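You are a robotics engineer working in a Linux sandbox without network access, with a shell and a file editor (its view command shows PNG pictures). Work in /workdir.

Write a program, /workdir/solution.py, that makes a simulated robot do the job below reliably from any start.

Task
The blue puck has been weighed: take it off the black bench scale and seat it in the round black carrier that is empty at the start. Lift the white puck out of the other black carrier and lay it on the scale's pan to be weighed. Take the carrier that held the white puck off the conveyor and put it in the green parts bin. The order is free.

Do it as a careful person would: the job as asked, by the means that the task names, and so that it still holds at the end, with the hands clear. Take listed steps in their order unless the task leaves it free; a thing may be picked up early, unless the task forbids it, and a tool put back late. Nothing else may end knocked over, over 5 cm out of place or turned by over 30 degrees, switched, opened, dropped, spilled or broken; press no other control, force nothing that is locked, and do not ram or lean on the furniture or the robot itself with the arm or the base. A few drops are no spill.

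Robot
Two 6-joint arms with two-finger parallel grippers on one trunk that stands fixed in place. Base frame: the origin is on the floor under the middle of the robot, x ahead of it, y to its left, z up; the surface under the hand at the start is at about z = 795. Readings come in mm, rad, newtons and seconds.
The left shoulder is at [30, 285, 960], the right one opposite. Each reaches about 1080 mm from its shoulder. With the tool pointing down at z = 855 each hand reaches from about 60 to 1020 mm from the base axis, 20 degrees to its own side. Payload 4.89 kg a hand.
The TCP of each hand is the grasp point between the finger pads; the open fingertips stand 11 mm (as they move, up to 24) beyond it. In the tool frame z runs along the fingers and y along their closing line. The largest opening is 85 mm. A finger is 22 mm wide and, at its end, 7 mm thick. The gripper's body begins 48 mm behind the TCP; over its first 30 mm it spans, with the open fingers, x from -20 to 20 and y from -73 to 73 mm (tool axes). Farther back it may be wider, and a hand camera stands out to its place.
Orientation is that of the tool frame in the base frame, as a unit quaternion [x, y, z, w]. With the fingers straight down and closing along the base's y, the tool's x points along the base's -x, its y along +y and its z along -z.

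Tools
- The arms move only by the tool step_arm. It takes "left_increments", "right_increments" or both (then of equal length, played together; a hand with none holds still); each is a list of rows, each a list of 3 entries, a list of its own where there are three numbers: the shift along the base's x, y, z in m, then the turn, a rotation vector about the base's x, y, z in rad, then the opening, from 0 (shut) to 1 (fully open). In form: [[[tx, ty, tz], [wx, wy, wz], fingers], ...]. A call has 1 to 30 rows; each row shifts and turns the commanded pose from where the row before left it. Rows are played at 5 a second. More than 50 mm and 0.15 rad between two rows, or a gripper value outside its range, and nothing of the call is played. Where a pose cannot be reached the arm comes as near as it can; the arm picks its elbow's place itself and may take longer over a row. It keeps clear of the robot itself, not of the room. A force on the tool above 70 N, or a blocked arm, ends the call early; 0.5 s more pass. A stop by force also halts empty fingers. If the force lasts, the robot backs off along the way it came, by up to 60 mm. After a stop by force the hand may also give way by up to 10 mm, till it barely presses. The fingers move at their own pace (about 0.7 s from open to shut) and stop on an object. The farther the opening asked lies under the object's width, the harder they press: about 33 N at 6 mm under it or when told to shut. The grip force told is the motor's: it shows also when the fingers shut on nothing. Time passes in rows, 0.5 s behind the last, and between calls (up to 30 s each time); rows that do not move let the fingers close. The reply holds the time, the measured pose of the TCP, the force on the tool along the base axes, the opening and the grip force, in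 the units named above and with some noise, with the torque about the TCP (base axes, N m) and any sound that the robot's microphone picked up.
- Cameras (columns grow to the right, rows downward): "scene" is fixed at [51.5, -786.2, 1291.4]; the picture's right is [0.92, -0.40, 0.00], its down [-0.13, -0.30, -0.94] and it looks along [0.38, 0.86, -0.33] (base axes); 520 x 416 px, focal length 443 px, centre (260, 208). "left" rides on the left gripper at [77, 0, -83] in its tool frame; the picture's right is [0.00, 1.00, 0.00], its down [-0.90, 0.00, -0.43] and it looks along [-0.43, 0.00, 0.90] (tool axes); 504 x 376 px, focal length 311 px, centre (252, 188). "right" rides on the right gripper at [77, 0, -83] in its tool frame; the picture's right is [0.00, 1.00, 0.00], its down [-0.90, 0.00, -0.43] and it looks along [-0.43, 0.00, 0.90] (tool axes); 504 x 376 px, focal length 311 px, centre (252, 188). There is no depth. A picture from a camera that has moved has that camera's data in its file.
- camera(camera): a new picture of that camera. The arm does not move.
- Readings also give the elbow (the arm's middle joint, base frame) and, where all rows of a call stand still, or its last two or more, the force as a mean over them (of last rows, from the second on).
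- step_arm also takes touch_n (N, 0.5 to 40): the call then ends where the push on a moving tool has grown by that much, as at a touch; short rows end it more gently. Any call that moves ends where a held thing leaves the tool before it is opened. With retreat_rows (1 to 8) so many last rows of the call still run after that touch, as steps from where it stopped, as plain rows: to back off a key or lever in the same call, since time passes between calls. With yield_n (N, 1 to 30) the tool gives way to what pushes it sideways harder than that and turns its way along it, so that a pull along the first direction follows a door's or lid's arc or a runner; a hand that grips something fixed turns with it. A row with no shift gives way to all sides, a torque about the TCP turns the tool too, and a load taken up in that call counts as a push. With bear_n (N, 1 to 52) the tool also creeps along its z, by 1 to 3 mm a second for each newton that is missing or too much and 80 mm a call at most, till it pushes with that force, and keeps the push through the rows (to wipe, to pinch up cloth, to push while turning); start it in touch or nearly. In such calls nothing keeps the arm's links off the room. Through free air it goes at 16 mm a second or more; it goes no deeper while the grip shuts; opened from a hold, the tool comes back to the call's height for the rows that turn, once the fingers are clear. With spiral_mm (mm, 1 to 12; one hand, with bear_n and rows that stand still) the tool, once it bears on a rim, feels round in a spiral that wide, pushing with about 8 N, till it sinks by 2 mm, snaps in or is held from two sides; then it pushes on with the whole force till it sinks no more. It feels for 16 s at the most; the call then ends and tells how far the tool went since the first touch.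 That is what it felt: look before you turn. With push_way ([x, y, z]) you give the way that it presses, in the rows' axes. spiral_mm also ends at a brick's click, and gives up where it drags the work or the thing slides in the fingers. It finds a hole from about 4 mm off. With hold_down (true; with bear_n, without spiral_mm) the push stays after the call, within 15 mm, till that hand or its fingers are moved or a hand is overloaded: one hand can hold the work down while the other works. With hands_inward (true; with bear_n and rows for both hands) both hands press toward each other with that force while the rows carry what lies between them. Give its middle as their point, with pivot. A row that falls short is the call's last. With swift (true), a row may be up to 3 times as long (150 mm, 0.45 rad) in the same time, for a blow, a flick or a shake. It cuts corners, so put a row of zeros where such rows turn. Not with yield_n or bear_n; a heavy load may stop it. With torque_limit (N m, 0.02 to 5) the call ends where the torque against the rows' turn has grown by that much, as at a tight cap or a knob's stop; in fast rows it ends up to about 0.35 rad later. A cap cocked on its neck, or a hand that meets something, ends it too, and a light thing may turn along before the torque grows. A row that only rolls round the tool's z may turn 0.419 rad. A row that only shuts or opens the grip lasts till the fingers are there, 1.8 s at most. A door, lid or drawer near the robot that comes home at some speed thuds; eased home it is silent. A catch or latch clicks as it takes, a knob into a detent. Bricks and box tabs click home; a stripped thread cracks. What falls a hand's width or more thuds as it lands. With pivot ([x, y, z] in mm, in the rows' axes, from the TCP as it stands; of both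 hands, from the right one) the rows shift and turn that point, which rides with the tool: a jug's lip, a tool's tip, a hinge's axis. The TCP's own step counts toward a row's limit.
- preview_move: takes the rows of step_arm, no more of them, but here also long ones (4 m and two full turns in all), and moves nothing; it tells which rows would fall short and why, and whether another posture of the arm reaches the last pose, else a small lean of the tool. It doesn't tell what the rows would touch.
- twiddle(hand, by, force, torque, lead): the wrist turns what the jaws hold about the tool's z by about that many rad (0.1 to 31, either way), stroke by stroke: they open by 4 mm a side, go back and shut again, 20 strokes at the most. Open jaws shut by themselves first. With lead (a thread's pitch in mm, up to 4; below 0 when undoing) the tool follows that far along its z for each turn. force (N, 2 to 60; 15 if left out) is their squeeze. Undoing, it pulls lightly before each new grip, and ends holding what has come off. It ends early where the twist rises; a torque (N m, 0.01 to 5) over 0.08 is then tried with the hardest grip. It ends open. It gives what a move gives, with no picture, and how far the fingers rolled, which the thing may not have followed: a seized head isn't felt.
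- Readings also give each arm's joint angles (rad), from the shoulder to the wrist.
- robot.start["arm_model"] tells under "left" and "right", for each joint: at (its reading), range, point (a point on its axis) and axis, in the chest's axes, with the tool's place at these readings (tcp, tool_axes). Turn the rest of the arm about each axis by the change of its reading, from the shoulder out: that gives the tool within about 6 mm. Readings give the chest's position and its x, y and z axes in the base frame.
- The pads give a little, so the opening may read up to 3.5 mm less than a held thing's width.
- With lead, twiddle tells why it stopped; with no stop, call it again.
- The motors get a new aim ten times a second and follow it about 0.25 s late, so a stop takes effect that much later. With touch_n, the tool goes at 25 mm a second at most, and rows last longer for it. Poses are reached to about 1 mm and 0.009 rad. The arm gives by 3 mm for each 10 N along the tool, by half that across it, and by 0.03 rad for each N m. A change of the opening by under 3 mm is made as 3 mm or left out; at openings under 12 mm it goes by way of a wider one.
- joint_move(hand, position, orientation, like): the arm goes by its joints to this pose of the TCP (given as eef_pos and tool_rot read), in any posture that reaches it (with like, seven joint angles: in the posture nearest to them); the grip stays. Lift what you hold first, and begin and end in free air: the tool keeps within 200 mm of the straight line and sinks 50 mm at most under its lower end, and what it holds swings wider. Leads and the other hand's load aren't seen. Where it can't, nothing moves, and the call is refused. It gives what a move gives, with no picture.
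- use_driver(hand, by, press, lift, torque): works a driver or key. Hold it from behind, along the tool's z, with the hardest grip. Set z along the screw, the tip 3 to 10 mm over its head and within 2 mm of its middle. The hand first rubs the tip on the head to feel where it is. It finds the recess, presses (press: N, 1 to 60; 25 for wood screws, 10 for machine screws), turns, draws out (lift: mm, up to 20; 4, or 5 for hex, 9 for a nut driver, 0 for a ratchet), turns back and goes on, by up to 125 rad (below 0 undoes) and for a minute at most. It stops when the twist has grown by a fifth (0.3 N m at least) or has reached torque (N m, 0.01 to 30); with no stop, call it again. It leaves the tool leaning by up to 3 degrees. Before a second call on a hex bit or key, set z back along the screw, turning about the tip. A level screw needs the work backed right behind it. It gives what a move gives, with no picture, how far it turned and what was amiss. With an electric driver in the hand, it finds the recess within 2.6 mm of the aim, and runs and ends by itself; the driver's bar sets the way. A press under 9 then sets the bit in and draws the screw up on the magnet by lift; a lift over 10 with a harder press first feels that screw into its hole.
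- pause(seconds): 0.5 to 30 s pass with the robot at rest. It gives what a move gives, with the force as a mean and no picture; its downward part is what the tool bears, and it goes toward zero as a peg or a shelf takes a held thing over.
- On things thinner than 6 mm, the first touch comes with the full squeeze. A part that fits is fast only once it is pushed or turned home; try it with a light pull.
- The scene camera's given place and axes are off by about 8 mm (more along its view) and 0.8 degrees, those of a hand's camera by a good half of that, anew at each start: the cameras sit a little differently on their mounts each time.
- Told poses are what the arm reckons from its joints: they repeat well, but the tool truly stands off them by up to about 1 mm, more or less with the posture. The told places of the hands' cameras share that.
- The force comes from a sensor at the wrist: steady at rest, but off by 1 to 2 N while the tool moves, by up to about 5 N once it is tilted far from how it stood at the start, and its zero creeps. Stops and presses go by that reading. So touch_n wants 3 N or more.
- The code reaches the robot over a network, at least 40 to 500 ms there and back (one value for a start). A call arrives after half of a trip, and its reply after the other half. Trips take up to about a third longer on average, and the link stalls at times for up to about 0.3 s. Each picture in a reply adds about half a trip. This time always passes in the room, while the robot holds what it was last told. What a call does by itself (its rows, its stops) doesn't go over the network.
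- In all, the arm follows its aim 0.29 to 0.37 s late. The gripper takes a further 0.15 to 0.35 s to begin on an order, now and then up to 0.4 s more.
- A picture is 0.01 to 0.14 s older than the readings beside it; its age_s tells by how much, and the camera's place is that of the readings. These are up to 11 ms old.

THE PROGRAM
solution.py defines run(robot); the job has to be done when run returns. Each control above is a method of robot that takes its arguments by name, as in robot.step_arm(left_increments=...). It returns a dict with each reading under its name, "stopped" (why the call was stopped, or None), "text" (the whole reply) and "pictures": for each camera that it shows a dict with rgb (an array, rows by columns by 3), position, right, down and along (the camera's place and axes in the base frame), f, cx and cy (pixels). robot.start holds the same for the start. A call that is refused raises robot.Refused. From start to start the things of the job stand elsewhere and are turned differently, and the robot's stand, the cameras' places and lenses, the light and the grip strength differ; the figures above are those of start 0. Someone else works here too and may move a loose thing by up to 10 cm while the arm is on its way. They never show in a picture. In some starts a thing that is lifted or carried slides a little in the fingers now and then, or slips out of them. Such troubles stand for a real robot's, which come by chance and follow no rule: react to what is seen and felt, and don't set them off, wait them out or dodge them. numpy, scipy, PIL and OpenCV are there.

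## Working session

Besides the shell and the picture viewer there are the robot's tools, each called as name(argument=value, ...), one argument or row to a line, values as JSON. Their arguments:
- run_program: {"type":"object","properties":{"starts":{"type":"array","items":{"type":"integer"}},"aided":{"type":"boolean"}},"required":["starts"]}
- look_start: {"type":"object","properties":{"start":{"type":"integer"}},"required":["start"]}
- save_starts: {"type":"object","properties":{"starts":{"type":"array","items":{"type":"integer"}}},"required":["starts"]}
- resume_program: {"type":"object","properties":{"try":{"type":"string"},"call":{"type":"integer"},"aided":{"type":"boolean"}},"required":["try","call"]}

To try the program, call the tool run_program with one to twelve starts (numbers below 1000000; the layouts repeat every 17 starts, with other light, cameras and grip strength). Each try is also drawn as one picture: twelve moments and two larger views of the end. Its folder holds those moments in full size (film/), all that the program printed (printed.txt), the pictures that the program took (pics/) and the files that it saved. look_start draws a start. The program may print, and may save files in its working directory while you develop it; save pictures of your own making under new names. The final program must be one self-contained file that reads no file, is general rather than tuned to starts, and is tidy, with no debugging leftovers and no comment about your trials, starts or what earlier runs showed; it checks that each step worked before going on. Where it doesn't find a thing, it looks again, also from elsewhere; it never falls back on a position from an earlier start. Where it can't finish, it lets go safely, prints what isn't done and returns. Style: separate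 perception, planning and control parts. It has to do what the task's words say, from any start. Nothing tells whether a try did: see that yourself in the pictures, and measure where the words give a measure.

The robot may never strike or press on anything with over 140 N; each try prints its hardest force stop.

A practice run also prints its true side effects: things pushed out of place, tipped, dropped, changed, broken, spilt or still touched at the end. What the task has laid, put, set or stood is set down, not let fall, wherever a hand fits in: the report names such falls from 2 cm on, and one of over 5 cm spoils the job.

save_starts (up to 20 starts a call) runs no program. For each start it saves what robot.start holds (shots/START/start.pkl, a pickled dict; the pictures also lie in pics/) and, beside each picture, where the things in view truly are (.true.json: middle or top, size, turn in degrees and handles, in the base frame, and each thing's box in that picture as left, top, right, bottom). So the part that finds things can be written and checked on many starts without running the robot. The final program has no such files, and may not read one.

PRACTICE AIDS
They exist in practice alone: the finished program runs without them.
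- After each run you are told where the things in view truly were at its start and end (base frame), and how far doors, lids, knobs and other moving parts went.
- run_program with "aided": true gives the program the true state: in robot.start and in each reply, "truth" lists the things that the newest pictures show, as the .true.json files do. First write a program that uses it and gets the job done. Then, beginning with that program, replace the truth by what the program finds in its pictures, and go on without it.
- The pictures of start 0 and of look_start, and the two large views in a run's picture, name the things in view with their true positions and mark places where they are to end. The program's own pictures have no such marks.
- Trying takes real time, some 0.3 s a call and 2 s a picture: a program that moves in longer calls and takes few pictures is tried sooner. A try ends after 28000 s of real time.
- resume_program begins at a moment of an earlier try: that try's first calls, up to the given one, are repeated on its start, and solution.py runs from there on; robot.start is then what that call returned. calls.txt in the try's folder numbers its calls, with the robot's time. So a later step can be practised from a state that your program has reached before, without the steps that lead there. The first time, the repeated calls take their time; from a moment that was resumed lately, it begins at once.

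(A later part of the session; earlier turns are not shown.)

```bash
cd /workdir; cat build.sh; wc -l src/*; cat src/0_head.py src/1_perception.py
```

```text
#!/bin/sh
# build.sh [dev]: concatenates src into solution.py
cd /workdir && cat src/[0-8]*.py > solution.py && if [ "$1" = dev ]; then cat dev/wrap.py >> solution.py; fi && python3 -m py_compile solution.py && wc -l solution.py
  197 src/0_head.py
  422 src/1_perception.py
  102 src/2_room.py
  235 src/3_planning.py
  121 src/4_control.py
  327 src/5_job.py
 1404 total
"""Seat the blue puck, lay the white puck on the scale, and bin the carrier that held it.

Lengths are in mm and angles in rad, in the robot's base frame unless a name says otherwise.
The parts are: dimensions and geometry, perception, planning, control, and the job itself.
"""
from dataclasses import dataclass, replace
from functools import cached_property, lru_cache
from itertools import combinations, islice, product
from typing import Callable

import cv2
import numpy as np
from scipy.optimize import minimize
from scipy.spatial.transform import Rotation

# ======================================================================================
# Dimensions and geometry
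# ======================================================================================

TABLE_Z, BELT_Z = 795.0, 945.0
UP = np.array([0.0, 0.0, 1.0])

RECESS_RADIUS, RECESS_DEPTH = 39.5, 5.0
SCALE_LENGTH, SCALE_WIDTH, SCALE_HEIGHT = 220.0, 170.0, 18.0
PAN_OFFSET, PAN_HALF_WIDTH = 18.0, 70.0      # the pan's middle lies away from the display
DISPLAY_OFFSET, DISPLAY_SIZE = 86.0, (24.5, 60.5)
BIN_LENGTH, BIN_WIDTH, BIN_HEIGHT = 235.0, 150.0, 125.0
BIN_WALL, BIN_FLOOR, BIN_FRONT_HEIGHT = 7.0, 4.0, 65.0

# The conveyor's parts, as x and y ranges from the carrier's stopping place, and their tops.
CONVEYOR_PARTS = [((-112, 500), (-900, 900), BELT_Z),            # belts and frame
                  ((-120, 500), (-320, -90), BELT_Z),            # the cross belt's end
                  ((-152, 0), (175, 450), BELT_Z - 20),          # motor cover
                  ((-142, 200), (-900, -415), BELT_Z - 45),      # control panel
                  ((50, 500), (-115, -62), BELT_Z + 48),         # guide rail
                  ((115, 500), (-115, 900), BELT_Z + 80)]        # fittings behind the belt

FULL_OPENING = 85.0
PAD_HALF_WIDTH, PAD_THICKNESS = 11.0, 7.0


@dataclass(frozen=True)
class Kind:
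    """A sort of round thing, and the picture channel in which it stands out."""
    name: str
    radius: float
    height: float
    channel: str


BLUE_PUCK = Kind("blue puck", 38.0, 19.0, "blueness")
WHITE_PUCK = Kind("white puck", 38.0, 19.0, "brightness")
CARRIER = Kind("carrier", 50.0, 13.0, "darkness")


@dataclass(frozen=True)
class Pose:
    """A frame: its origin, and its axes as the columns of a matrix."""
    origin: np.ndarray
    axes: np.ndarray

    @property
    def yaw(self):
        return float(np.arctan2(self.axes[1, 0], self.axes[0, 0]))

    def to_outer(self, points):
        return np.asarray(points) @ self.axes.T + self.origin

    def to_inner(self, points):
        return (np.asarray(points) - self.origin) @ self.axes

    def __matmul__(self, inner):
        return Pose(self.to_outer(inner.origin), self.axes @ inner.axes)

    def inverse(self):
        return Pose(-self.origin @ self.axes, self.axes.T)

    def shifted(self, shift):
        return Pose(self.origin + shift, self.axes)

    def at_height(self, z):
        return self.shifted(UP * (z - self.origin[2]))


@dataclass(frozen=True)
class Disc:
    """A puck or carrier.

    support is the share of its outline that a picture bore out.
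    """
    kind: Kind
    centre: np.ndarray
    normal: np.ndarray
    support: float = 0.0

    @property
    def tilt(self):
        return float(np.arccos(min(1.0, abs(self.normal[2]))))

    @property
    def lowest(self):
        return (self.centre[2] - self.kind.height / 2 * np.cos(self.tilt)
                - self.kind.radius * np.sin(self.tilt))

    @property
    def top(self):
        return self.centre + self.normal * self.kind.height / 2

    @property
    def corners(self):
        return np.vstack([self.circle(self.kind.radius, side * self.kind.height / 2) for side in (-1, 1)])

    def distance(self, points):
        axial = (points - self.centre) @ self.normal
        radial = np.linalg.norm(points - self.centre - axial[..., None] * self.normal, axis=-1)
        return outside(np.stack([radial - self.kind.radius, abs(axial) - self.kind.height / 2], -1))

    def is_near(self, other):
        return np.linalg.norm(self.centre - other.centre) < 8 and np.linalg.norm(self.normal - other.normal) < 0.1

    def carried_by(self, pose):
        return replace(self, centre=pose.to_outer(self.centre), normal=pose.axes @ self.normal)

    def circle(self, radius, lift, count=72):
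        """Points of a circle about the disc's axis, lift above its middle."""
        angles = np.arange(count) * 2 * np.pi / count
        flat = np.column_stack([radius * np.cos(angles), radius * np.sin(angles),
                                np.full(count, lift)])
        return flat @ turn_between(UP, self.normal).T + self.centre


@dataclass(frozen=True)
class Block:
    """A box, given by its x, y and z ranges in a frame."""
    frame: Pose
    ranges: tuple

    @property
    def corners(self):
        return self.frame.to_outer(box_corners(*self.ranges))

    def distance(self, points):
        low, high = np.transpose(self.ranges)
        inner = self.frame.to_inner(points)
        return outside(np.maximum(low - inner, inner - high))


def outside(gaps):
    """The distance to a body from the gaps along its axes; below zero inside it."""
    return np.linalg.norm(np.maximum(gaps, 0), axis=-1) + np.minimum(gaps.max(axis=-1), 0)


def turn(vector):
    return Rotation.from_rotvec(vector).as_matrix()


def turn_vector(matrix):
    return Rotation.from_matrix(matrix).as_rotvec()


def turn_between(source, target):
    """The least turn that takes one unit vector to another."""
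    axis = np.cross(source, target)
    sine = np.linalg.norm(axis)
    return np.eye(3) if sine < 1e-9 else turn(axis / sine * np.arctan2(sine, source @ target))


def unit(vectors):
    return vectors / np.maximum(np.linalg.norm(vectors, axis=-1, keepdims=True), 1e-9)


def heading(angle):
    return np.array([np.cos(angle), np.sin(angle), 0.0])


def flat_distance(a, b):
    return float(np.linalg.norm((a - b)[:2]))


def on_table(x, y, yaw):
    return Pose(np.array([x, y, TABLE_Z]), turn(UP * yaw))


def box_corners(xs, ys, zs):
    return np.array([[x, y, z] for x in xs for y in ys for z in zs], float)


def box_edges(xs, ys, zs, spacing):
    """Points along a box's edges, at most spacing apart."""
    return np.vstack([np.linspace(a, b, int(np.linalg.norm(b - a) // spacing) + 2)
                      for a, b in combinations(box_corners(xs, ys, zs), 2) if np.sum(a != b) == 1])


def fingertip_reach(opening):
    """How far the fingertips stand beyond the TCP: they swing on 57.5 mm links."""
    return float(np.sqrt(57.5 ** 2 - (opening / 2 - 5.5) ** 2) - 33.0)


# ======================================================================================
# Perception
# ======================================================================================

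def camera_pose(picture):
    axes = np.column_stack([picture["right"], picture["down"], picture["along"]])
    return Pose(np.array(picture["position"], float), Rotation.from_matrix(axes).as_matrix())


class View:
    """A hand camera's picture, with the pose of the tool and the camera's place on it."""

    def __init__(self, picture, tool, mount, opening):
        self.picture, self.tool, self.opening = picture, tool, opening
        self.camera = tool @ mount
        self.focal = picture["f"]
        self.middle = np.array([picture["cx"], picture["cy"]]) - 0.5
        self.rgb = cv2.GaussianBlur(picture["rgb"].astype(np.float32), (0, 0), 0.7)
        self.hidden = np.zeros(self.rgb.shape[:2], np.uint8)
        tip, half = fingertip_reach(opening), opening / 2
        for side in (-1, 1):
            for xs, ys, zs in (((-12, 12), (half - 1, half + 15), (tip - 39, tip + 1)),
                               ((-19, 19), (half - 2, half + 42), (tip - 62, tip - 38))):
                self.hide(tool.to_outer(box_corners(xs, side * np.array(ys), zs)))

    @cached_property
    def brightness(self):
        return self.rgb.mean(axis=2)

    @cached_property
    def darkness(self):
        return -self.rgb[..., 1]

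    @cached_property
    def balanced(self):
        """The colours with the camera's cast taken out, as judged from pale, greyish areas."""
        pixels = self.rgb[::4, ::4].reshape(-1, 3)
        low, high = pixels.min(axis=1), pixels.max(axis=1)
        grey = pixels[(low > 60) & (high < 250) & (high - low < 0.2 * high)]
        if len(grey) < 200:
            return self.rgb
        return self.rgb / np.median(grey / grey.mean(axis=1, keepdims=True), axis=0)

    @cached_property
    def blueness(self):
        return self.balanced[..., 2] - self.balanced[..., 0]

    @cached_property
    def greenness(self):
        red, green, blue = np.moveaxis(self.balanced, 2, 0)
        return (green - np.maximum(red, blue)) / (green + 15)

    def project(self, points, camera=None):
        seen = (camera or self.camera).to_inner(points)
        return self.middle + self.focal * seen[..., :2] / np.maximum(seen[..., 2:], 5.0)

    def pixels_per_mm(self, point):
        return self.focal / np.linalg.norm(point - self.camera.origin)

    def onto_level(self, pixels, z):
        """Where the rays of these pixels meet the level plane at z."""
        slopes = (np.asarray(pixels, float) - self.middle) / self.focal
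        rays = np.concatenate([slopes, np.ones_like(slopes[..., :1])], -1) @ self.camera.axes.T
        depth = (self.camera.origin[2] - z) / np.maximum(-rays[..., 2:], 0.5)
        return self.camera.origin + rays * depth

    def hide(self, points):
        """Mark what lies behind the convex body with these corners as not seen."""
        cv2.fillConvexPoly(self.hidden, cv2.convexHull(self.project(points).round().astype(np.int32)), 1)

    def hide_disc(self, disc, margin=1.5):
        radius, half = disc.kind.radius + margin, disc.kind.height / 2
        self.hide(np.vstack([disc.circle(radius, half), disc.circle(radius, -half)]))

    def frames(self, pixels):
        rows, columns = self.hidden.shape
        return np.all((pixels >= 2) & (pixels <= [columns - 3, rows - 3]), axis=-1)

    def shows(self, pixels):
        return self.frames(pixels) & (sample(self.hidden, pixels) == 0)

    def level_at(self, channel, points):
        """The median of a channel over those of the points that are in view, or NaN."""
        pixels = self.project(points)
        values = sample(getattr(self, channel), pixels)[self.shows(pixels)]
        return float(np.median(values)) if len(values) else np.nan

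    def from_above(self, channel, z, cell):
        """The channel's slopes redrawn on the level plane at z, and each cell's place."""
        rows, columns = self.hidden.shape
        corners = self.onto_level([[0, 0], [columns, 0], [0, rows], [columns, rows]], z)
        low, high = corners.min(axis=0), corners.max(axis=0)
< truncated lines 328-371 >
...ut reach pixels, onto the edges in an image.

    outline(values) gives the model's pixels, their outward normals and which of them are in
    view; spread says how far each value may be expected to lie from its start.
    Returns the values and the share of the outline in view that lies on an edge.
    """
    start, spread = np.asarray(start, float), np.asarray(spread, float)
    values, first = start.copy(), max(4.0, round(reach))
    for reach in (first, first, max(3.0, first // 2), 3.0, 2.0, 2.0):
        pixels, normals, shown = outline(values)
        if shown.sum() < 16:
            return values, 0.0
        moved = [outline(values + step)[0] - pixels for step in np.diag(spread * 1e-3)]
        jacobian = np.column_stack([np.sum(m * normals, axis=1)[shown] * 1e3 for m in moved])
        offsets, steepness = steepest(*edge_slopes(image, pixels[shown], normals[shown], reach))
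        clear = np.clip(steepness / max(0.5 * np.median(steepness), 2.0), 0, 1) ** 2
        step = np.zeros(len(values))
        for width in (reach, reach / 2, reach / 4, reach / 4):
            weights = clear / (1 + ((offsets - jacobian @ step) / width) ** 2) ** 2
            step = np.linalg.solve(jacobian.T * weights @ jacobian + np.eye(len(values)),
                                   jacobian.T * weights @ offsets - (values - start) / spread)
        values = values + step * spread
    pixels, normals = pixels[shown], normals[shown]
    along = edge_slopes(image, pixels, normals[:, ::-1] * [1, -1], 0.0)[1][:, 1]
    on_edge = np.abs(offsets - jacobian @ step) < 1.0
    return values, float(np.mean(on_edge & (steepness > 1.5) & (np.abs(along) < 0.3 * steepness)))


def prism_outline(view, top, bottom):
    """Both face loops of a flat body in the picture; shown are the points that bound it."""
    loops = [view.project(top), view.project(bottom)]
    normals = []
    for loop in loops:
        across = unit(np.roll(loop, -1, axis=0) - np.roll(loop, 1, axis=0))[:, ::-1] * [1, -1]
        normals.append(across * np.sign(np.sum(across * (loop - loop.mean(axis=0)))))
    top_bounds = np.sum((loops[0] - loops[1]) * normals[0], axis=1) >= 0
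    pixels = np.vstack(loops)
    return pixels, np.vstack(normals), np.concatenate([top_bounds, ~top_bounds]) & view.shows(pixels)


def match_outline(slopes, points, normals):
    """For each cell, how well the slopes around it fall outward across this outline."""
    size = int(np.abs(points).max()) + 2
    kernel = np.zeros((2 * size + 1, 2 * size + 1, 2), np.float32)
    cells = np.round(points).astype(int) + size
    np.add.at(kernel, (cells[:, 1], cells[:, 0]), -normals / len(points))
    return sum(cv2.filter2D(slopes[..., k], -1, kernel[..., k], borderType=cv2.BORDER_CONSTANT)
               for k in (0, 1))


# ---- The camera's true place on the hand ----------------------------------------------

# Edges of an open finger pad, from the middle of its inner tip edge (tool axes, y outward):
# one end, the other end, and the way in which the picture gets darker.
PAD_EDGES = np.array([
    [(-10.9, 0, -33), (-10.9, 0, -6), (1, 0, 0)],
    [(-6, 0, -0.3), (6, 0, -0.3), (0, 0, -1)],
    [(11, 1.45, -35), (11, 1.45, -6), (0, -1, 0)],
    [(11, 6.6, -35), (11, 6.6, -18), (0, 1, 0)],
    [(11, 2.5, -37.8), (11, 6, -37.8), (0, 0, -1)],
    [(11, 0.5, -3.7), (11, 5, -3.7), (0, 0, -1)],
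    [(8, 0, -37.7), (-8, 0, -37.7), (0, 0, -1)],
    [(7, 2.5, -37.8), (7, 6, -37.8), (-1, 0, 0)]])


def calibrate_mount(view, brightness):
    """The camera's place on the tool at which the open finger pads match their picture."""
    told = view.tool.inverse() @ view.camera
    points = np.linspace(PAD_EDGES[:, 0], PAD_EDGES[:, 1], 10, axis=1)
    points = points + [0, view.opening / 2, fingertip_reach(view.opening)]
    points, darker = (np.concatenate([part, part * [1, -1, 1]]) for part in (points, PAD_EDGES[:, 2:]))

    def mount_at(values):
        return Pose(told.origin + values[:3], turn(values[3:]) @ told.axes)

    def outline(values):
        pixels, beside = (view.project(part, mount_at(values)) for part in (points, points + darker))
        across = unit(pixels[:, -1:] - pixels[:, :1])[..., ::-1] * [1, -1]
        normals = across * np.sign(np.sum(across * (beside - pixels), axis=-1, keepdims=True))
        return pixels.reshape(-1, 2), normals.reshape(-1, 2), view.frames(pixels).ravel()

    slopes = soft_slopes(brightness, blur=2.0)
    shifts = box_corners(*[np.arange(-18, 18.1, 1.5)] * 3)
    pixels = view.project(points.reshape(-1, 3)[::2] - shifts[:, None], told)
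    normals = outline(np.zeros(6))[1][::2]
    scores = -sum(sample(slopes[..., k], pixels) * view.frames(pixels) @ normals[:, k] for k in (0, 1))
    values, _ = fit_edges(brightness, outline, [*shifts[np.argmax(scores)], 0, 0, 0],
                          [5, 5, 5, 0.002, 0.002, 0.002], reach=5)
    return mount_at(values)


# ---- Pucks and carriers ---------------------------------------------------------------

def disc_outline(view, disc, sunk=0.0):
    """The disc's outline, without the lowest part of its wall up to the height sunk."""
    radius, half = disc.kind.radius - 0.2, disc.kind.height / 2 - 0.5
    return prism_outline(view, disc.circle(radius, half), disc.circle(radius, min(sunk - half, half)))


def fit_disc(view, guess, slack, tilt_slack=0.003, height_slack=15.0, sunk=0.0):
    """Fit a disc that lies within about slack of the guess to its outline in the picture.

    A glossy or shaded wall may blend with the ground; then the outline of the top fits better.
    """
    def disc_at(values):
        return replace(guess, centre=values[:3], normal=turn([*values[3:], 0]) @ guess.normal)

    def fit(sunk):
        values, support = fit_edges(getattr(view, guess.kind.channel),
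                                    lambda values: disc_outline(view, disc_at(values), sunk),
                                    [*guess.centre, 0, 0], [15, 15, height_slack, tilt_slack, tilt_slack],
                                    slack * view.pixels_per_mm(guess.centre))
        return replace(disc_at(values), support=support)

    whole = fit(sunk)
    if whole.support > 0.93:
        return whole
    top = fit(guess.kind.height)
    return top if top.support > whole.support + 0.06 else whole


def fit_lying(view, guess, slack):
    """Fit a disc as lying level, unless it fits clearly better leaning."""
    level = fit_disc(view, replace(guess, normal=UP), slack)
    if level.support > 0.9 and guess.tilt < 0.02:
        return level
    leaning = fit_disc(view, guess if guess.tilt > 0.02 else level, slack, tilt_slack=0.3)
    return leaning if leaning.support > level.support + 0.12 else level


def fit_on_table(view, guess, slack):
    """Fit a disc that is known to lie flat on the table."""
    centre = view.onto_level(view.project(guess.centre), TABLE_Z + guess.kind.height / 2)
    return fit_disc(view, replace(guess, centre=centre, normal=UP), slack, height_slack=0.1)


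def fit_held(view, expected):
    """The disc between the fingers, which may have slid from where it is expected; or None."""
    best = fit_disc(view, expected, slack=4)
    for sink, sideways in product((5, 10, 0, 15), (0, -6, 6)):
        if best.support > 0.8:
            break
        guess = replace(expected, centre=expected.centre - sink * UP + sideways * view.tool.axes[:, 0])
        best = max(best, fit_disc(view, guess, slack=5, tilt_slack=0.15), key=lambda disc: disc.support)
    return best if best.support > 0.6 else None


def circle_guesses(view, kind, lowest, highest):
    """Places between two heights where a level circle of the kind's size shows, best first."""
    normals = np.array([heading(a)[:2] for a in np.linspace(0, 2 * np.pi, 200, endpoint=False)])
    cell, found = kind.radius / 12, []
    camera_z = view.camera.origin[2]
    z = lowest + kind.height / 2
    while z < min(highest + kind.height, camera_z - 70):
        slopes, places = view.from_above(kind.channel, z, cell)
        score = match_outline(slopes, normals * kind.radius / cell, normals)
        peaks = (score >= cv2.dilate(score, np.ones((9, 9), np.uint8))) & (score > 0.27)
        found += zip(score[peaks], places[peaks])
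        z += 0.05 * (camera_z - z)
    guesses = []
    for _, place in sorted(found, key=lambda item: -item[0]):
        ray = unit(place - view.camera.origin)
        if all(np.linalg.norm(np.cross(other - view.camera.origin, ray)) > 12 for other in guesses):
            guesses.append(place)
    return guesses[:8]


def looks_like(view, disc):
    """Whether the disc's top has the colour of its kind."""
    radius, half = disc.kind.radius, disc.kind.height / 2
    if disc.kind is CARRIER:
        rim = disc.circle(radius - 4, half)
        around = view.level_at("darkness", disc.circle(radius + 12, -half))
        return view.level_at("darkness", rim) > 0.8 * around and view.level_at("greenness", rim) < 0.15
    face = np.vstack([disc.circle(radius * share, half) for share in (0.2, 0.5, 0.8)])
    brightness = view.level_at("brightness", face)
    blue = view.level_at("blueness", face) / (brightness + 10)
    if disc.kind is BLUE_PUCK:
        return blue > 0.4
    patchy = any(view.level_at("brightness", part) < 0.6 * brightness for part in np.split(face, 36))
    return abs(blue) < 0.15 and brightness > np.median(view.brightness) and not patchy


def is_convincing(view, disc, least_shown):
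    share_shown = disc_outline(view, disc)[2].sum() / 72
    return disc.support > 0.72 and disc.support * share_shown > least_shown and looks_like(view, disc)


def find_discs(view, kind, lowest, highest):
    """All discs of a kind that lie between two heights in the picture, the surest first."""
    discs = []
    for place in circle_guesses(view, kind, lowest, highest):
        disc = fit_lying(view, Disc(kind, place, UP), slack=7)
        margin = 6 + 0.04 * (view.camera.origin[2] - disc.centre[2])
        if is_convincing(view, disc, least_shown=0.45) and lowest - margin < disc.lowest < highest + margin:
            discs.append(disc)
    discs.sort(key=lambda disc: -disc.support)
    return [disc for i, disc in enumerate(discs)
            if all(flat_distance(disc.centre, other.centre) > kind.radius for other in discs[:i])]


# ---- The scale ------------------------------------------------------------------------

def rectangle(length, width, count):
    """Points along a rectangle's sides, short of its corners, and their outward normals."""
    outward = np.repeat([heading(side * np.pi / 2) for side in range(4)], count, axis=0)
    along = np.cross(UP, outward) * np.tile(np.linspace(-0.8, 0.8, count), 4)[:, None]
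    return (outward + along) * [length / 2, width / 2, 0], outward


def find_scale(view):
    """The frame of a dark slab with a pale display near its -x end, or None."""
    rim, rim_normals = rectangle(SCALE_LENGTH - 1.5, SCALE_WIDTH - 1, 24)
    display, display_normals = rectangle(*DISPLAY_SIZE, 12)
    display = display - [DISPLAY_OFFSET, 0, 0]
    cell, matches = 5.0, []
    slopes, places = view.from_above("darkness", TABLE_Z + SCALE_HEIGHT, cell)
    for yaw in np.radians(np.arange(0, 360, 4)):
        axes = turn(UP * yaw)[:2]
        score = match_outline(slopes, np.vstack([rim, display]) @ axes.T / cell,
                              np.vstack([rim_normals, -display_normals]) @ axes.T)
        matches.append((score.max(), *places.reshape(-1, 3)[np.argmax(score)][:2], yaw))

    def outline(values):
        top = on_table(*values).shifted(UP * SCALE_HEIGHT)
        body = prism_outline(view, top.to_outer(rim - UP), top.to_outer(rim - 11 * UP))
        pixels, normals, shown = prism_outline(view, *[top.to_outer(display)] * 2)
        return [np.concatenate(pair) for pair in zip(body, (pixels, -normals, shown))]

    score, *start = max(matches)
    values, support = fit_edges(view.darkness, outline, start, [8, 8, 0.05],
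                                8 * view.pixels_per_mm(on_table(*start).origin))
    top = on_table(*values).shifted(UP * SCALE_HEIGHT)
    pale = view.level_at("brightness", top.to_outer(0.8 * display - [0.2 * DISPLAY_OFFSET, 0, 0]))
    dark = view.level_at("brightness", top.to_outer(0.8 * rim))
    return on_table(*values) if score > 0.5 and support > 0.5 and pale > 1.6 * dark else None


# ---- The bin --------------------------------------------------------------------------

def bin_slabs():
    """The bin's floor and walls as x, y and z ranges in its own frame; x points to the low wall."""
    x, y, top = BIN_LENGTH / 2, BIN_WIDTH / 2, BIN_HEIGHT
    return [((-x, x), (-y, y), (0, BIN_FLOOR)),
            ((-x, x), (-y, BIN_WALL - y), (0, top)), ((-x, x), (y - BIN_WALL, y), (0, top)),
            ((-x, BIN_WALL - x), (-y, y), (0, top)), ((x - BIN_WALL, x), (-y, y), (0, BIN_FRONT_HEIGHT))]


def find_bin(view, expected=None):
    """The frame in which the bin best covers the picture's large green patch, or None."""
    contours = cv2.findContours((view.greenness > 0.14).astype(np.uint8), cv2.RETR_EXTERNAL,
                                cv2.CHAIN_APPROX_NONE)[0]
    patch = max(contours, key=cv2.contourArea, default=None)
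    if patch is None or cv2.contourArea(patch) < 4000:
        return None
    seen = view.hidden == 0
    green = cv2.drawContours(np.zeros_like(view.hidden), [patch], -1, 1, -1).astype(bool) & seen
    corners = np.array([box_corners(*slab) for slab in bin_slabs()])

    def mismatch(values):
        drawn = np.zeros_like(view.hidden)
        for slab in view.project(on_table(*values).to_outer(corners)):
            cv2.fillConvexPoly(drawn, cv2.convexHull((slab * 8).astype(np.int32)), 1, shift=3)
        return np.count_nonzero((drawn.view(bool) & seen) ^ green) / green.sum()

    def settle(start, rounds):
        simplex = np.vstack([start, start + np.diag([15, 15, 0.12])])
        return minimize(mismatch, start, method="Nelder-Mead",
                        options={"initial_simplex": simplex, "maxfev": rounds})

    if expected is not None and mismatch([*expected.origin[:2], expected.yaw]) < 0.03:
        return expected
    x, y, _ = view.onto_level(patch[:, 0], TABLE_Z + 0.8 * BIN_HEIGHT).mean(axis=0)
    rough = sorted((settle(np.array([x, y, yaw]), 40) for yaw in np.arange(12) * np.pi / 6),
                   key=lambda fit: fit.fun)
    best = min((settle(fit.x, 100) for fit in rough[:3]), key=lambda fit: fit.fun)
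    return on_table(*best.x) if best.fun < 0.2 else None


def shows_black_in_bin(view, frame):
    """Whether something black, lying in whatever way, covers part of the bin's floor."""
    xs, ys = (np.arange(15 - size / 2, size / 2 - 15, 2) for size in (BIN_LENGTH, BIN_WIDTH))
    pixels = view.project(frame.to_outer(box_corners(xs, ys, [BIN_FLOOR])))
    brightness, greenness = sample(view.brightness, pixels), sample(view.greenness, pixels)
    return np.mean(view.shows(pixels) & (greenness < 0.07) & (brightness < np.median(brightness))) > 0.03
```

```bash
cd /workdir; cat src/2_room.py src/3_planning.py
```

```text
# ---- What is known of the room --------------------------------------------------------

BLUE, WHITE, SEAT, SPARE = "blue puck", "white puck", "carrier on the table", "conveyor's carrier"
SCALE, BIN = "scale", "bin"
KINDS = {BLUE: BLUE_PUCK, WHITE: WHITE_PUCK, SEAT: CARRIER, SPARE: CARRIER}


class Room:
    """Where each thing was last seen: a Disc for pucks and carriers, a frame for scale and bin."""

    def __init__(self):
        self.things = {}
        self.conveyor = None

    def place_of(self, name):
        thing = self.things[name]
        return thing.top if name in KINDS else thing.origin + UP * (60 if name == BIN else SCALE_HEIGHT)

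    def spot(self, view, name):
        """Look for a thing in a picture and note it; returns whether it was found."""
        if name == SCALE:
            found = find_scale(view)
        elif name == BIN:
            found = find_bin(view, self.things.get(BIN))
        else:
            found = self.spot_disc(view, name)
        if found is not None:
            self.things[name] = found
            if name == WHITE and self.conveyor is None:
                self.note_conveyor()
        return found is not None

    def spot_disc(self, view, name):
        refit = fit_on_table if name == SEAT else fit_lying
        if name in self.things:
            disc = refit(view, self.things[name], slack=9)
            if is_convincing(view, disc, least_shown=0.3) and self.may_be(name, disc):
                return disc
        on_bench, on_belt = (TABLE_Z, TABLE_Z + 25), (BELT_Z, BELT_Z + 12)
        levels = [on_bench, on_belt] if name in (WHITE, SPARE) else [on_bench]
        discs = [disc for level in levels for disc in find_discs(view, KINDS[name], *level)
                 if self.may_be(name, disc)]
        return refit(view, max(discs, key=lambda disc: disc.support), slack=4) if discs else None

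    def may_be(self, name, disc):
        if name == SPARE and SEAT in self.things:
            if flat_distance(disc.centre, self.things[SEAT].centre) < CARRIER.radius:
                return False
        if self.conveyor is None:
            return name != WHITE or disc.lowest > BELT_Z - 30
        depth = self.conveyor.to_inner(disc.centre)[0]
        return depth < -40 if disc.lowest < BELT_Z - 60 else depth > -140

    def note_conveyor(self):
        """The white puck starts at the conveyor's stopping place, in its carrier."""
        x, y, _ = self.things[WHITE].centre
        self.conveyor = on_table(x, y, 0.0)
        self.things[SPARE] = Disc(CARRIER, np.array([x, y, BELT_Z + CARRIER.height / 2]), UP)

    def note_fall(self, name, disc):
        """Expect a disc that was dropped to lie on what was under it."""
        over_belt = self.conveyor is not None and self.conveyor.to_inner(disc.centre)[0] > -110
        z = (BELT_Z if over_belt else TABLE_Z) + disc.kind.height / 2
        self.things[name] = Disc(disc.kind, np.array([*disc.centre[:2], z]), UP)

    def obstacles(self, without=()):
        blocks = [Block(on_table(0, 0, 0), ((-2000, 2000), (-2000, 2000), (-100, 0)))]
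        if self.conveyor is not None:
            blocks += [Block(self.conveyor, (xs, ys, (0, top - TABLE_Z))) for xs, ys, top in CONVEYOR_PARTS]
        return blocks + self.loose_things(without)

    def loose_things(self, without=()):
        things = [self.things[name] for name in KINDS if name in self.things and name not in without]
        if BIN in self.things:
            things += [Block(self.things[BIN], slab) for slab in bin_slabs()]
        if SCALE in self.things:
            x, y = SCALE_LENGTH / 2, SCALE_WIDTH / 2
            things.append(Block(self.things[SCALE], ((-x, x), (-y, y), (0, SCALE_HEIGHT))))
        return things

    def pan_middle(self):
        return self.things[SCALE].to_outer([PAN_OFFSET, 0, SCALE_HEIGHT])

    def lies_on_pan(self, puck):
        offset = (puck.centre - self.pan_middle()) @ self.things[SCALE].axes
        return (abs(offset[:2]).max() < PAN_HALF_WIDTH - puck.kind.radius - 8 and puck.tilt < 0.08
                and abs(offset[2] - puck.kind.height / 2) < 6)

    def lies_in_bin(self, disc):
        inner = self.things[BIN].to_inner(disc.centre)
        return bool(np.all(abs(inner[:2]) < [BIN_LENGTH / 2, BIN_WIDTH / 2]) and inner[2] < BIN_FRONT_HEIGHT)


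def is_seated(view, puck, carrier):
    """Whether the puck lies in the carrier's recess; caught on the rim it is higher and off centre."""
    puck = fit_disc(view, puck, slack=3, tilt_slack=0.05, sunk=RECESS_DEPTH)
    view.hide_disc(puck)
    carrier = fit_on_table(view, carrier, slack=4)
    rise = puck.top[2] - puck.kind.height - (carrier.top[2] - RECESS_DEPTH)
    return carrier.support > 0.6 and flat_distance(puck.centre, carrier.centre) + max(rise, 0) < 3.6


# ======================================================================================
# Planning
# ======================================================================================

HOVER = 34.0             # height over a grasp or a setting place from which the last look is taken
ROUTE_MARGIN, END_MARGIN = 20.0, 5.0
FINGERTIP_RISE = 6.5     # fingertips end this far above a puck's foot, clear of a carrier's rim
PINCH_OPENING, PINCH_RADIUS, RIM_WIDTH = 25.0, 44.0, 12.0
FLANK_GAP = 6.0          # how far short of a carrier's flanks the open fingers come down
YAWS = np.radians(np.arange(-135, 136, 15))
LEANS = np.radians([0, 12, 20, 30, -15, -30])


def tool_axes(yaw, lean=0.0):
    """Fingers down and closing level; they lean toward the heading yaw, the camera is behind."""
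    return turn(UP * yaw) @ turn([0, -lean, 0]) @ np.diag([-1.0, 1.0, -1.0])


def tool_yaw(pose):
    return float(np.arctan2(-pose.axes[0, 1], pose.axes[1, 1]))


def sweep(start, goal, step=np.inf, turn_step=np.inf, least_count=1):
    """Poses along the straight way to the goal; the wrist does not turn through its far side."""
    yaws = tool_yaw(start), tool_yaw(goal)
    first, last = (turn(-UP * yaw) @ pose.axes for yaw, pose in zip(yaws, (start, goal)))
    tipping, shift = turn_vector(last @ first.T), goal.origin - start.origin
    angle = np.hypot(yaws[1] - yaws[0], np.linalg.norm(tipping))
    count = int(np.ceil(max(np.linalg.norm(shift) / step, angle / turn_step, least_count)))
    return [Pose(start.origin + share * shift,
                 turn(UP * np.interp(share, (0, 1), yaws)) @ turn(share * tipping) @ first)
            for share in np.arange(1, count + 1) / count]


@lru_cache(maxsize=None)
def hand_points(opening):
    """Points that outline the hand, in the tool frame; all but the pads are made a little larger."""
    half, tip = opening / 2, fingertip_reach(opening)
    knuckle = max(66, half + 35)
    boxes = [((-22, 22), (-knuckle, knuckle), (-85, -45)),       # knuckles
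             ((-40, 40), (-40, 40), (-142, -78)),                # body
             ((-50, 50), (-50, 50), (-200, -138)),               # wrist
             ((40, 97), (-17, 17), (-116, -78)),                 # camera
             ((-59, -35), (-24, 24), (-122, -79))]               # connector
    for side in (-1, 1):
        boxes += [((-PAD_HALF_WIDTH, PAD_HALF_WIDTH), side * np.array([half, half + PAD_THICKNESS]), (tip - 15, tip)),
                  ((-12, 12), side * np.array([half, half + 15]), (tip - 35, tip - 13)),
                  ((-18, 18), side * np.array([half, half + 32]), (-45, tip - 37))]
    return np.vstack([box_edges(*box, spacing=BIN_WALL - 2.5) for box in boxes])


def body_points(opening, load=None):
    """The hand's points together with those of the disc that it holds."""
    hand = hand_points(round(opening))
    return hand if load is None else np.vstack([hand, load.corners])


def clearances(poses, body, obstacles):
    """For each pose and obstacle, the least distance between the body and the obstacle."""
    points = np.array([pose.to_outer(body) for pose in poses])
    return np.column_stack([obstacle.distance(points).min(axis=1) for obstacle in obstacles])


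def rank_poses(options, body, obstacles):
    """Of (pose, cost) options, the poses that touch nothing; cheap and roomy ones first."""
    poses, costs = zip(*options)
    gaps = clearances(poses, body, obstacles)
    costs = np.array(costs) + np.sum(np.clip(1 - gaps / 12, 0, None) ** 2, axis=1) * 4
    return [poses[i] for i in np.argsort(costs, kind="stable") if gaps[i].min() > -1.0]


class Terrain:
    """A floor plan of how high the obstacles stand, as they are and widened by the route margins."""
    CELL, CORNER, SIZE = 2.5, np.array([-400.0, -1200.0]), 960

    def __init__(self, obstacles):
        plan = np.zeros((self.SIZE, self.SIZE), np.float32)
        for corners in sorted((thing.corners for thing in obstacles), key=lambda points: points[:, 2].max()):
            cv2.fillConvexPoly(plan, cv2.convexHull(self.cells(corners)), corners[:, 2].max())
        sizes = [2 * round(margin / self.CELL) + 1 for margin in (0, END_MARGIN, ROUTE_MARGIN)]
        self.plans = np.array([cv2.dilate(plan, cv2.getStructuringElement(cv2.MORPH_ELLIPSE, (size, size)))
                               for size in sizes])

    def cells(self, points):
        return np.round((points[..., :2] - self.CORNER) / self.CELL).astype(np.int32)

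    def height(self, points, plan=0):
        cells = np.clip(self.cells(points), 0, self.SIZE - 1)
        return self.plans[plan, cells[..., 1], cells[..., 0]]

    def safe_heights(self, places, poses, body):
        """For rows of places, the lowest heights at which the body passes, turned as in the poses.

        Close to the first and the last pose it may pass nearer to things, since it has to be there.
        """
        offsets = np.array([body @ pose.axes.T for pose in poses], np.float32)
        from_ends = np.minimum(*(np.linalg.norm((places - poses[i].origin)[..., :2], axis=-1) for i in (0, -1)))
        ground = self.height(places[..., None, :] + offsets, np.where(from_ends < 30, 1, 2)[..., None])
        return np.max(ground - offsets[..., 2], axis=-1) + ROUTE_MARGIN


def plan_route(start, goal, body, terrain):
    """Waypoints for an empty hand that rise no higher than the things on the way demand."""
    poses = [start, *sweep(start, goal, 15, 0.15)]
    z = terrain.safe_heights(np.array([pose.origin for pose in poses]), poses, body).max()
    z = max(z, min(start.origin[2], goal.origin[2]))
    return [pose.at_height(z) for pose in (start, goal) if pose.origin[2] < z] + [goal]


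def plan_carries(start, goal, body, load, terrain, loose_things):
    """A few routes for a held disc, with one bend and as low as may be; the safest first.

    A route is the safer the less far the disc would fall from it, above all near other things.
    """
    leg, steps = 20, np.arange(-210, 211, 30)
    poses = [start, *sweep(start, goal, least_count=2 * leg)]
    bends = poses[leg].origin + np.vstack([np.zeros(3), box_corners(steps, steps, [0])])
    places = np.hstack([np.linspace(start.origin, bends, leg, endpoint=False, axis=1),
                        np.linspace(bends, goal.origin, leg + 1, axis=1)])
    rises = np.ceil((terrain.safe_heights(places, poses, body) - goal.origin[2] - 3) / 6) * 6
    rises[:, -1] = np.maximum(rises[:, -1], 0)
    rises[:, 0] = np.maximum(rises[:, 0], min(start.origin[2] - goal.origin[2], 0))
    rises = np.minimum(np.maximum.accumulate(rises, 1), np.maximum.accumulate(rises[:, ::-1], 1)[:, ::-1])
    routes = np.repeat(places, 2, axis=1)
    routes[:, 1:-1, 2] = goal.origin[2] + np.repeat(np.maximum(rises[:, :-1], rises[:, 1:]), 2, axis=1)

    centres = (routes[:, :-1] + routes[:, 1:]) / 2 + poses[leg].axes @ load.centre
    falls = centres[..., 2] - load.kind.height / 2 - terrain.height(centres)
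    gaps = np.min([thing.distance(centres * [1, 1, 0] + UP * TABLE_Z) for thing in loose_things], axis=0)
    risks = 25 + falls + 10 * np.clip(1 - gaps / 60, 0, 1) * np.maximum(falls - 30, 0)
    costs = np.sum(risks * np.linalg.norm(np.diff(routes, axis=1), axis=-1), axis=1)

    def corners(route):
        at_step = abs(np.diff(route[:, 2])) > 0.5
        return [Pose(route[i], poses[i // 2].axes) for i in range(1, len(route) - 1)
                if at_step[i - 1] or at_step[i] or i == 2 * leg] + [goal]

    return [corners(route) for route in routes[[*np.argsort(costs)[:2], 0]]]


def look_pose(target, distance, mount, axes):
    """The tool pose that shows the target in the upper part of the picture, clear of the fingers."""
    return Pose(target - axes @ mount.to_outer(distance * unit(np.array([0, -0.19, 1]))), axes)


def look_poses(target, distance, mount):
    """(pose, cost) options for looking at the target."""
    turns = product(np.radians([0, 45, -45, 90, -90]), np.radians([0, 12, 25, -15]))
    return [(look_pose(target, distance, mount, tool_axes(*angles)), order) for order, angles in enumerate(turns)]


def puck_grasps(puck):
    """(pose, cost) options for taking a puck across its diameter."""
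    frame = Pose(puck.top - puck.normal * puck.kind.height, turn_between(UP, puck.normal))
    options = []
    for yaw, lean in product(YAWS, LEANS):
        axes = tool_axes(yaw, lean)
        tip = heading(yaw) * 5 * np.tan(lean) + UP * (FINGERTIP_RISE + 10 * abs(np.sin(lean)))
        tcp = tip - axes[:, 2] * fingertip_reach(2 * puck.kind.radius)
        options.append((frame @ Pose(tcp, axes), abs(yaw) + 0.8 * abs(lean)))
    return options


def rim_pinches(carrier):
    """(pose, cost) options for taking a carrier by its rim, one fingertip on the recess floor."""
    frame = Pose(carrier.top - carrier.normal * RECESS_DEPTH, turn_between(UP, carrier.normal))
    options = []
    for yaw, lean, side in product(YAWS, LEANS, (1, -1)):
        axes = tool_axes(yaw, lean)
        tip = side * PINCH_RADIUS * axes[:, 1] + (UP * 9 - heading(yaw) * 9 * np.sign(lean)) * abs(np.sin(lean))
        tcp = tip - axes[:, 2] * fingertip_reach(PINCH_OPENING)
        options.append((frame @ Pose(tcp, axes), 0.2 * abs(yaw) + 0.5 * side * axes[0, 1] + 5 * abs(lean)))
    return options


def flank_grasps(carrier):
    """(pose, cost) options for a carrier that lies upside down.

    It is wider than the open jaws, so they take it by its flanks, short of its middle.
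    """
    frame = Pose(carrier.top - carrier.normal * CARRIER.height, turn_between(UP, carrier.normal))
    short = np.sqrt(CARRIER.radius ** 2 - (FULL_OPENING / 2) ** 2) + PAD_HALF_WIDTH + FLANK_GAP
    return [(frame @ Pose(UP * (fingertip_reach(FULL_OPENING) + 1.5) - short * heading(yaw), tool_axes(yaw)), abs(yaw))
            for yaw in YAWS]


@dataclass(frozen=True)
class Grip:
    """A way of holding a disc."""
    grasps: Callable         # where the fingers may come down
    opening: float           # of the fingers before and after the hold
    width: float             # of the part between them
    probe: float = 0.0       # how much deeper they feel for the floor under them
    advance: float = 0.0     # how far they go forward from there before they shut


ACROSS = Grip(puck_grasps, FULL_OPENING, 2 * BLUE_PUCK.radius)
BY_RIM = Grip(rim_pinches, PINCH_OPENING, RIM_WIDTH, probe=4.0)
BY_FLANKS = Grip(flank_grasps, FULL_OPENING, FULL_OPENING, probe=5.5, advance=FLANK_GAP + 4)


def setting_pose(load, foot, yaw, tipping=(0.0, 0.0)):
    """The tool pose at which the held disc rests over foot, level but for the tipping."""
    axes = turn(UP * yaw) @ turn([*tipping, 0]) @ turn_between(tool_axes(0) @ load.normal, UP) @ tool_axes(0)
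    held = load.carried_by(Pose(np.zeros(3), axes))
    return Pose(foot - [held.centre[0], held.centre[1], held.lowest], axes)


def level_settings(load, foot, present_yaw):
    """(pose, cost) options for setting the held disc down level."""
    return [(setting_pose(load, foot, yaw), abs(yaw - present_yaw) + 0.5 * abs(yaw))
            for yaw in (present_yaw, *YAWS)]


def bin_settings(load, bin_frame, present_yaw):
    """(pose, cost) options in the bin; tipping the far edge down lifts the camera over the wall."""
    yaws = (bin_frame.yaw + np.arange(4) * np.pi / 2 + np.pi) % (2 * np.pi) - np.pi
    ahead, leftward = unit((tool_axes(0) @ load.centre)[:2])
    options = []
    for yaw, along, pitch, roll in product(yaws[abs(yaws) < YAWS[-1] + 0.1], (-30, -15, 0, 15, 30),
                                           np.radians([9, 13, 17]), np.radians([0, 4, 8])):
        foot = bin_frame.to_outer([along, 0, BIN_FLOOR]) + (4 + 4 * ahead) * heading(yaw)
        pose = setting_pose(load, foot, yaw, (-leftward * pitch, ahead * pitch + roll))
        options.append((pose, 0.1 * abs(yaw - present_yaw) + 0.1 * abs(yaw) + 3 * pitch + 4 * roll))
    return options


def table_settings(load, present, obstacles):
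    """(pose, cost) options for putting the held disc aside on the table, between known things."""
    feet = box_corners(np.arange(340, 640, 40), np.arange(-360, 360, 40), [TABLE_Z])
    room = np.min([obstacle.distance(feet + UP * 10) for obstacle in obstacles[1:]], axis=0)
    return [(setting_pose(load, foot, 0.0), flat_distance(foot, present.origin) / 100)
            for foot in feet[room > min(load.kind.radius + 25, room.max() - 1)]]
```

```bash
cd /workdir; cat src/4_control.py
```

```text
# ======================================================================================
# Control
# ======================================================================================

FREE_STEP, CARRY_STEP, FEEL_STEP = 45.0, 30.0, 3.0      # mm a row
TOUCH_FORCE = 4.0


class Setback(Exception):
    """Something did not go as planned; the step may be tried again."""


class Missed(Setback):
    """The fingers did not get hold of the thing."""


class Slipped(Setback):
    """The held thing has left the fingers."""


class Arm:
    """One arm, with its gripper and camera. load is the held disc, in the tool frame."""

    def __init__(self, robot, name):
        self.robot, self.name = robot, name
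        self.side = 1 if name == "left" else -1
        self.load, self.load_name, self.load_width, self.grip = None, None, 0.0, None
        self.opening_asked = FULL_OPENING
        self.take_readings(robot.start)
        picture = robot.start["pictures"][name]
        self.mount = self.told_mount = self.pose.inverse() @ camera_pose(picture)
        self.calibration_views = [View(picture, self.pose, self.told_mount, self.opening)]

    def take_readings(self, reply):
        self.pose = Pose(np.array(reply[f"{self.name}_eef_pos"], float),
                         Rotation.from_quat(reply[f"{self.name}_tool_rot"]).as_matrix())
        self.opening = float(reply[f"{self.name}_opening"])

    def body(self):
        return body_points(self.opening, self.load)

    def rows(self, waypoints, step, turn_step):
        poses = [self.pose]
        for waypoint in waypoints:
            poses += sweep(poses[-1], waypoint, step, turn_step)
        return [[((b.origin - a.origin) / 1000).tolist(), turn_vector(b.axes @ a.axes.T).tolist(),
                 self.opening_asked / FULL_OPENING] for a, b in zip(poses, poses[1:])]

    def reaches(self, waypoints):
        try:
            reply = self.robot.preview_move(**{f"{self.name}_increments": self.rows(waypoints, 150, 0.6)})
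        except self.robot.Refused:
            return False
        return "every row is in reach" in reply["text"]

    def play(self, rows, **options):
        """Play rows and return why they were stopped, if they were."""
        for first in range(0, len(rows), 30):
            try:
                reply = self.robot.step_arm(**{f"{self.name}_increments": rows[first:first + 30]}, **options)
            except self.robot.Refused as refusal:
                raise Setback(f"a move was refused: {refusal}") from refusal
            self.take_readings(reply)
            stopped = reply["stopped"] or ""
            if self.load is not None and ("left the tool" in stopped or self.opening < self.load_width - 5):
                raise Slipped(f"the {self.load_name} slipped out of the fingers")
            if stopped:
                break
        return stopped

    def move(self, *waypoints, step=None):
        step = step or (FREE_STEP if self.load is None else CARRY_STEP)
        stopped = self.play(self.rows(waypoints, step, 0.12))
        if stopped or np.linalg.norm(self.pose.origin - waypoints[-1].origin) > 15:
            raise Setback(f"the {self.name} hand did not arrive: {stopped or 'out of reach'}")

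    def feel(self, goal, step=FEEL_STEP):
        """Move slowly toward the goal until something is touched; returns whether it was."""
        return bool(self.play(self.rows([goal], step, 0.05), touch_n=TOUCH_FORCE))

    def set_opening(self, opening):
        self.opening_asked = min(opening, FULL_OPENING)
        self.play(self.rows([self.pose], FREE_STEP, 0.12))

    def take(self, name, disc, grip, grasp):
        """Come down to the grasp, shut the fingers, and check that they hold what they should."""
        self.move(grasp.shifted(HOVER * disc.normal))
        self.feel(grasp.shifted(-grip.probe * disc.normal))
        if (self.pose.origin - grasp.origin) @ disc.normal > 2.5:
            raise Missed(f"the fingers met something on their way down to the {name}")
        if grip.probe:
            self.move(self.pose.shifted(0.5 * UP - grip.advance * self.pose.axes[:, 0]), step=FEEL_STEP)
        self.set_opening(0.0)
        if abs(self.opening - grip.width) > 4.5:
            raise Missed(f"the fingers missed the {name}")
        self.load, self.load_name = disc.carried_by(self.pose.inverse()), name
        self.load_width, self.grip = self.opening, grip

    def let_go(self, opening):
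        """Open the fingers; returns the disc that they held, in the base frame."""
        disc, self.load = self.load.carried_by(self.pose), None
        self.set_opening(opening)
        return disc

    def look(self):
        """A new view. The first ones also calibrate the camera; a held disc is measured anew."""
        picture = self.robot.camera(camera=self.name)["pictures"][self.name]
        self.pose = camera_pose(picture) @ self.told_mount.inverse()
        if len(self.calibration_views) < 3 and self.opening > FULL_OPENING - 1:
            views = self.calibration_views
            views.append(View(picture, self.pose, self.told_mount, self.opening))
            self.mount = calibrate_mount(views[-1], np.mean([view.brightness for view in views], axis=0))
        view = View(picture, self.pose, self.mount, self.opening)
        if self.load is not None:
            held = fit_held(view, self.load.carried_by(self.pose))
            if held is not None:
                self.load = held.carried_by(self.pose.inverse())
            view.hide_disc(self.load.carried_by(self.pose))
        return view
```

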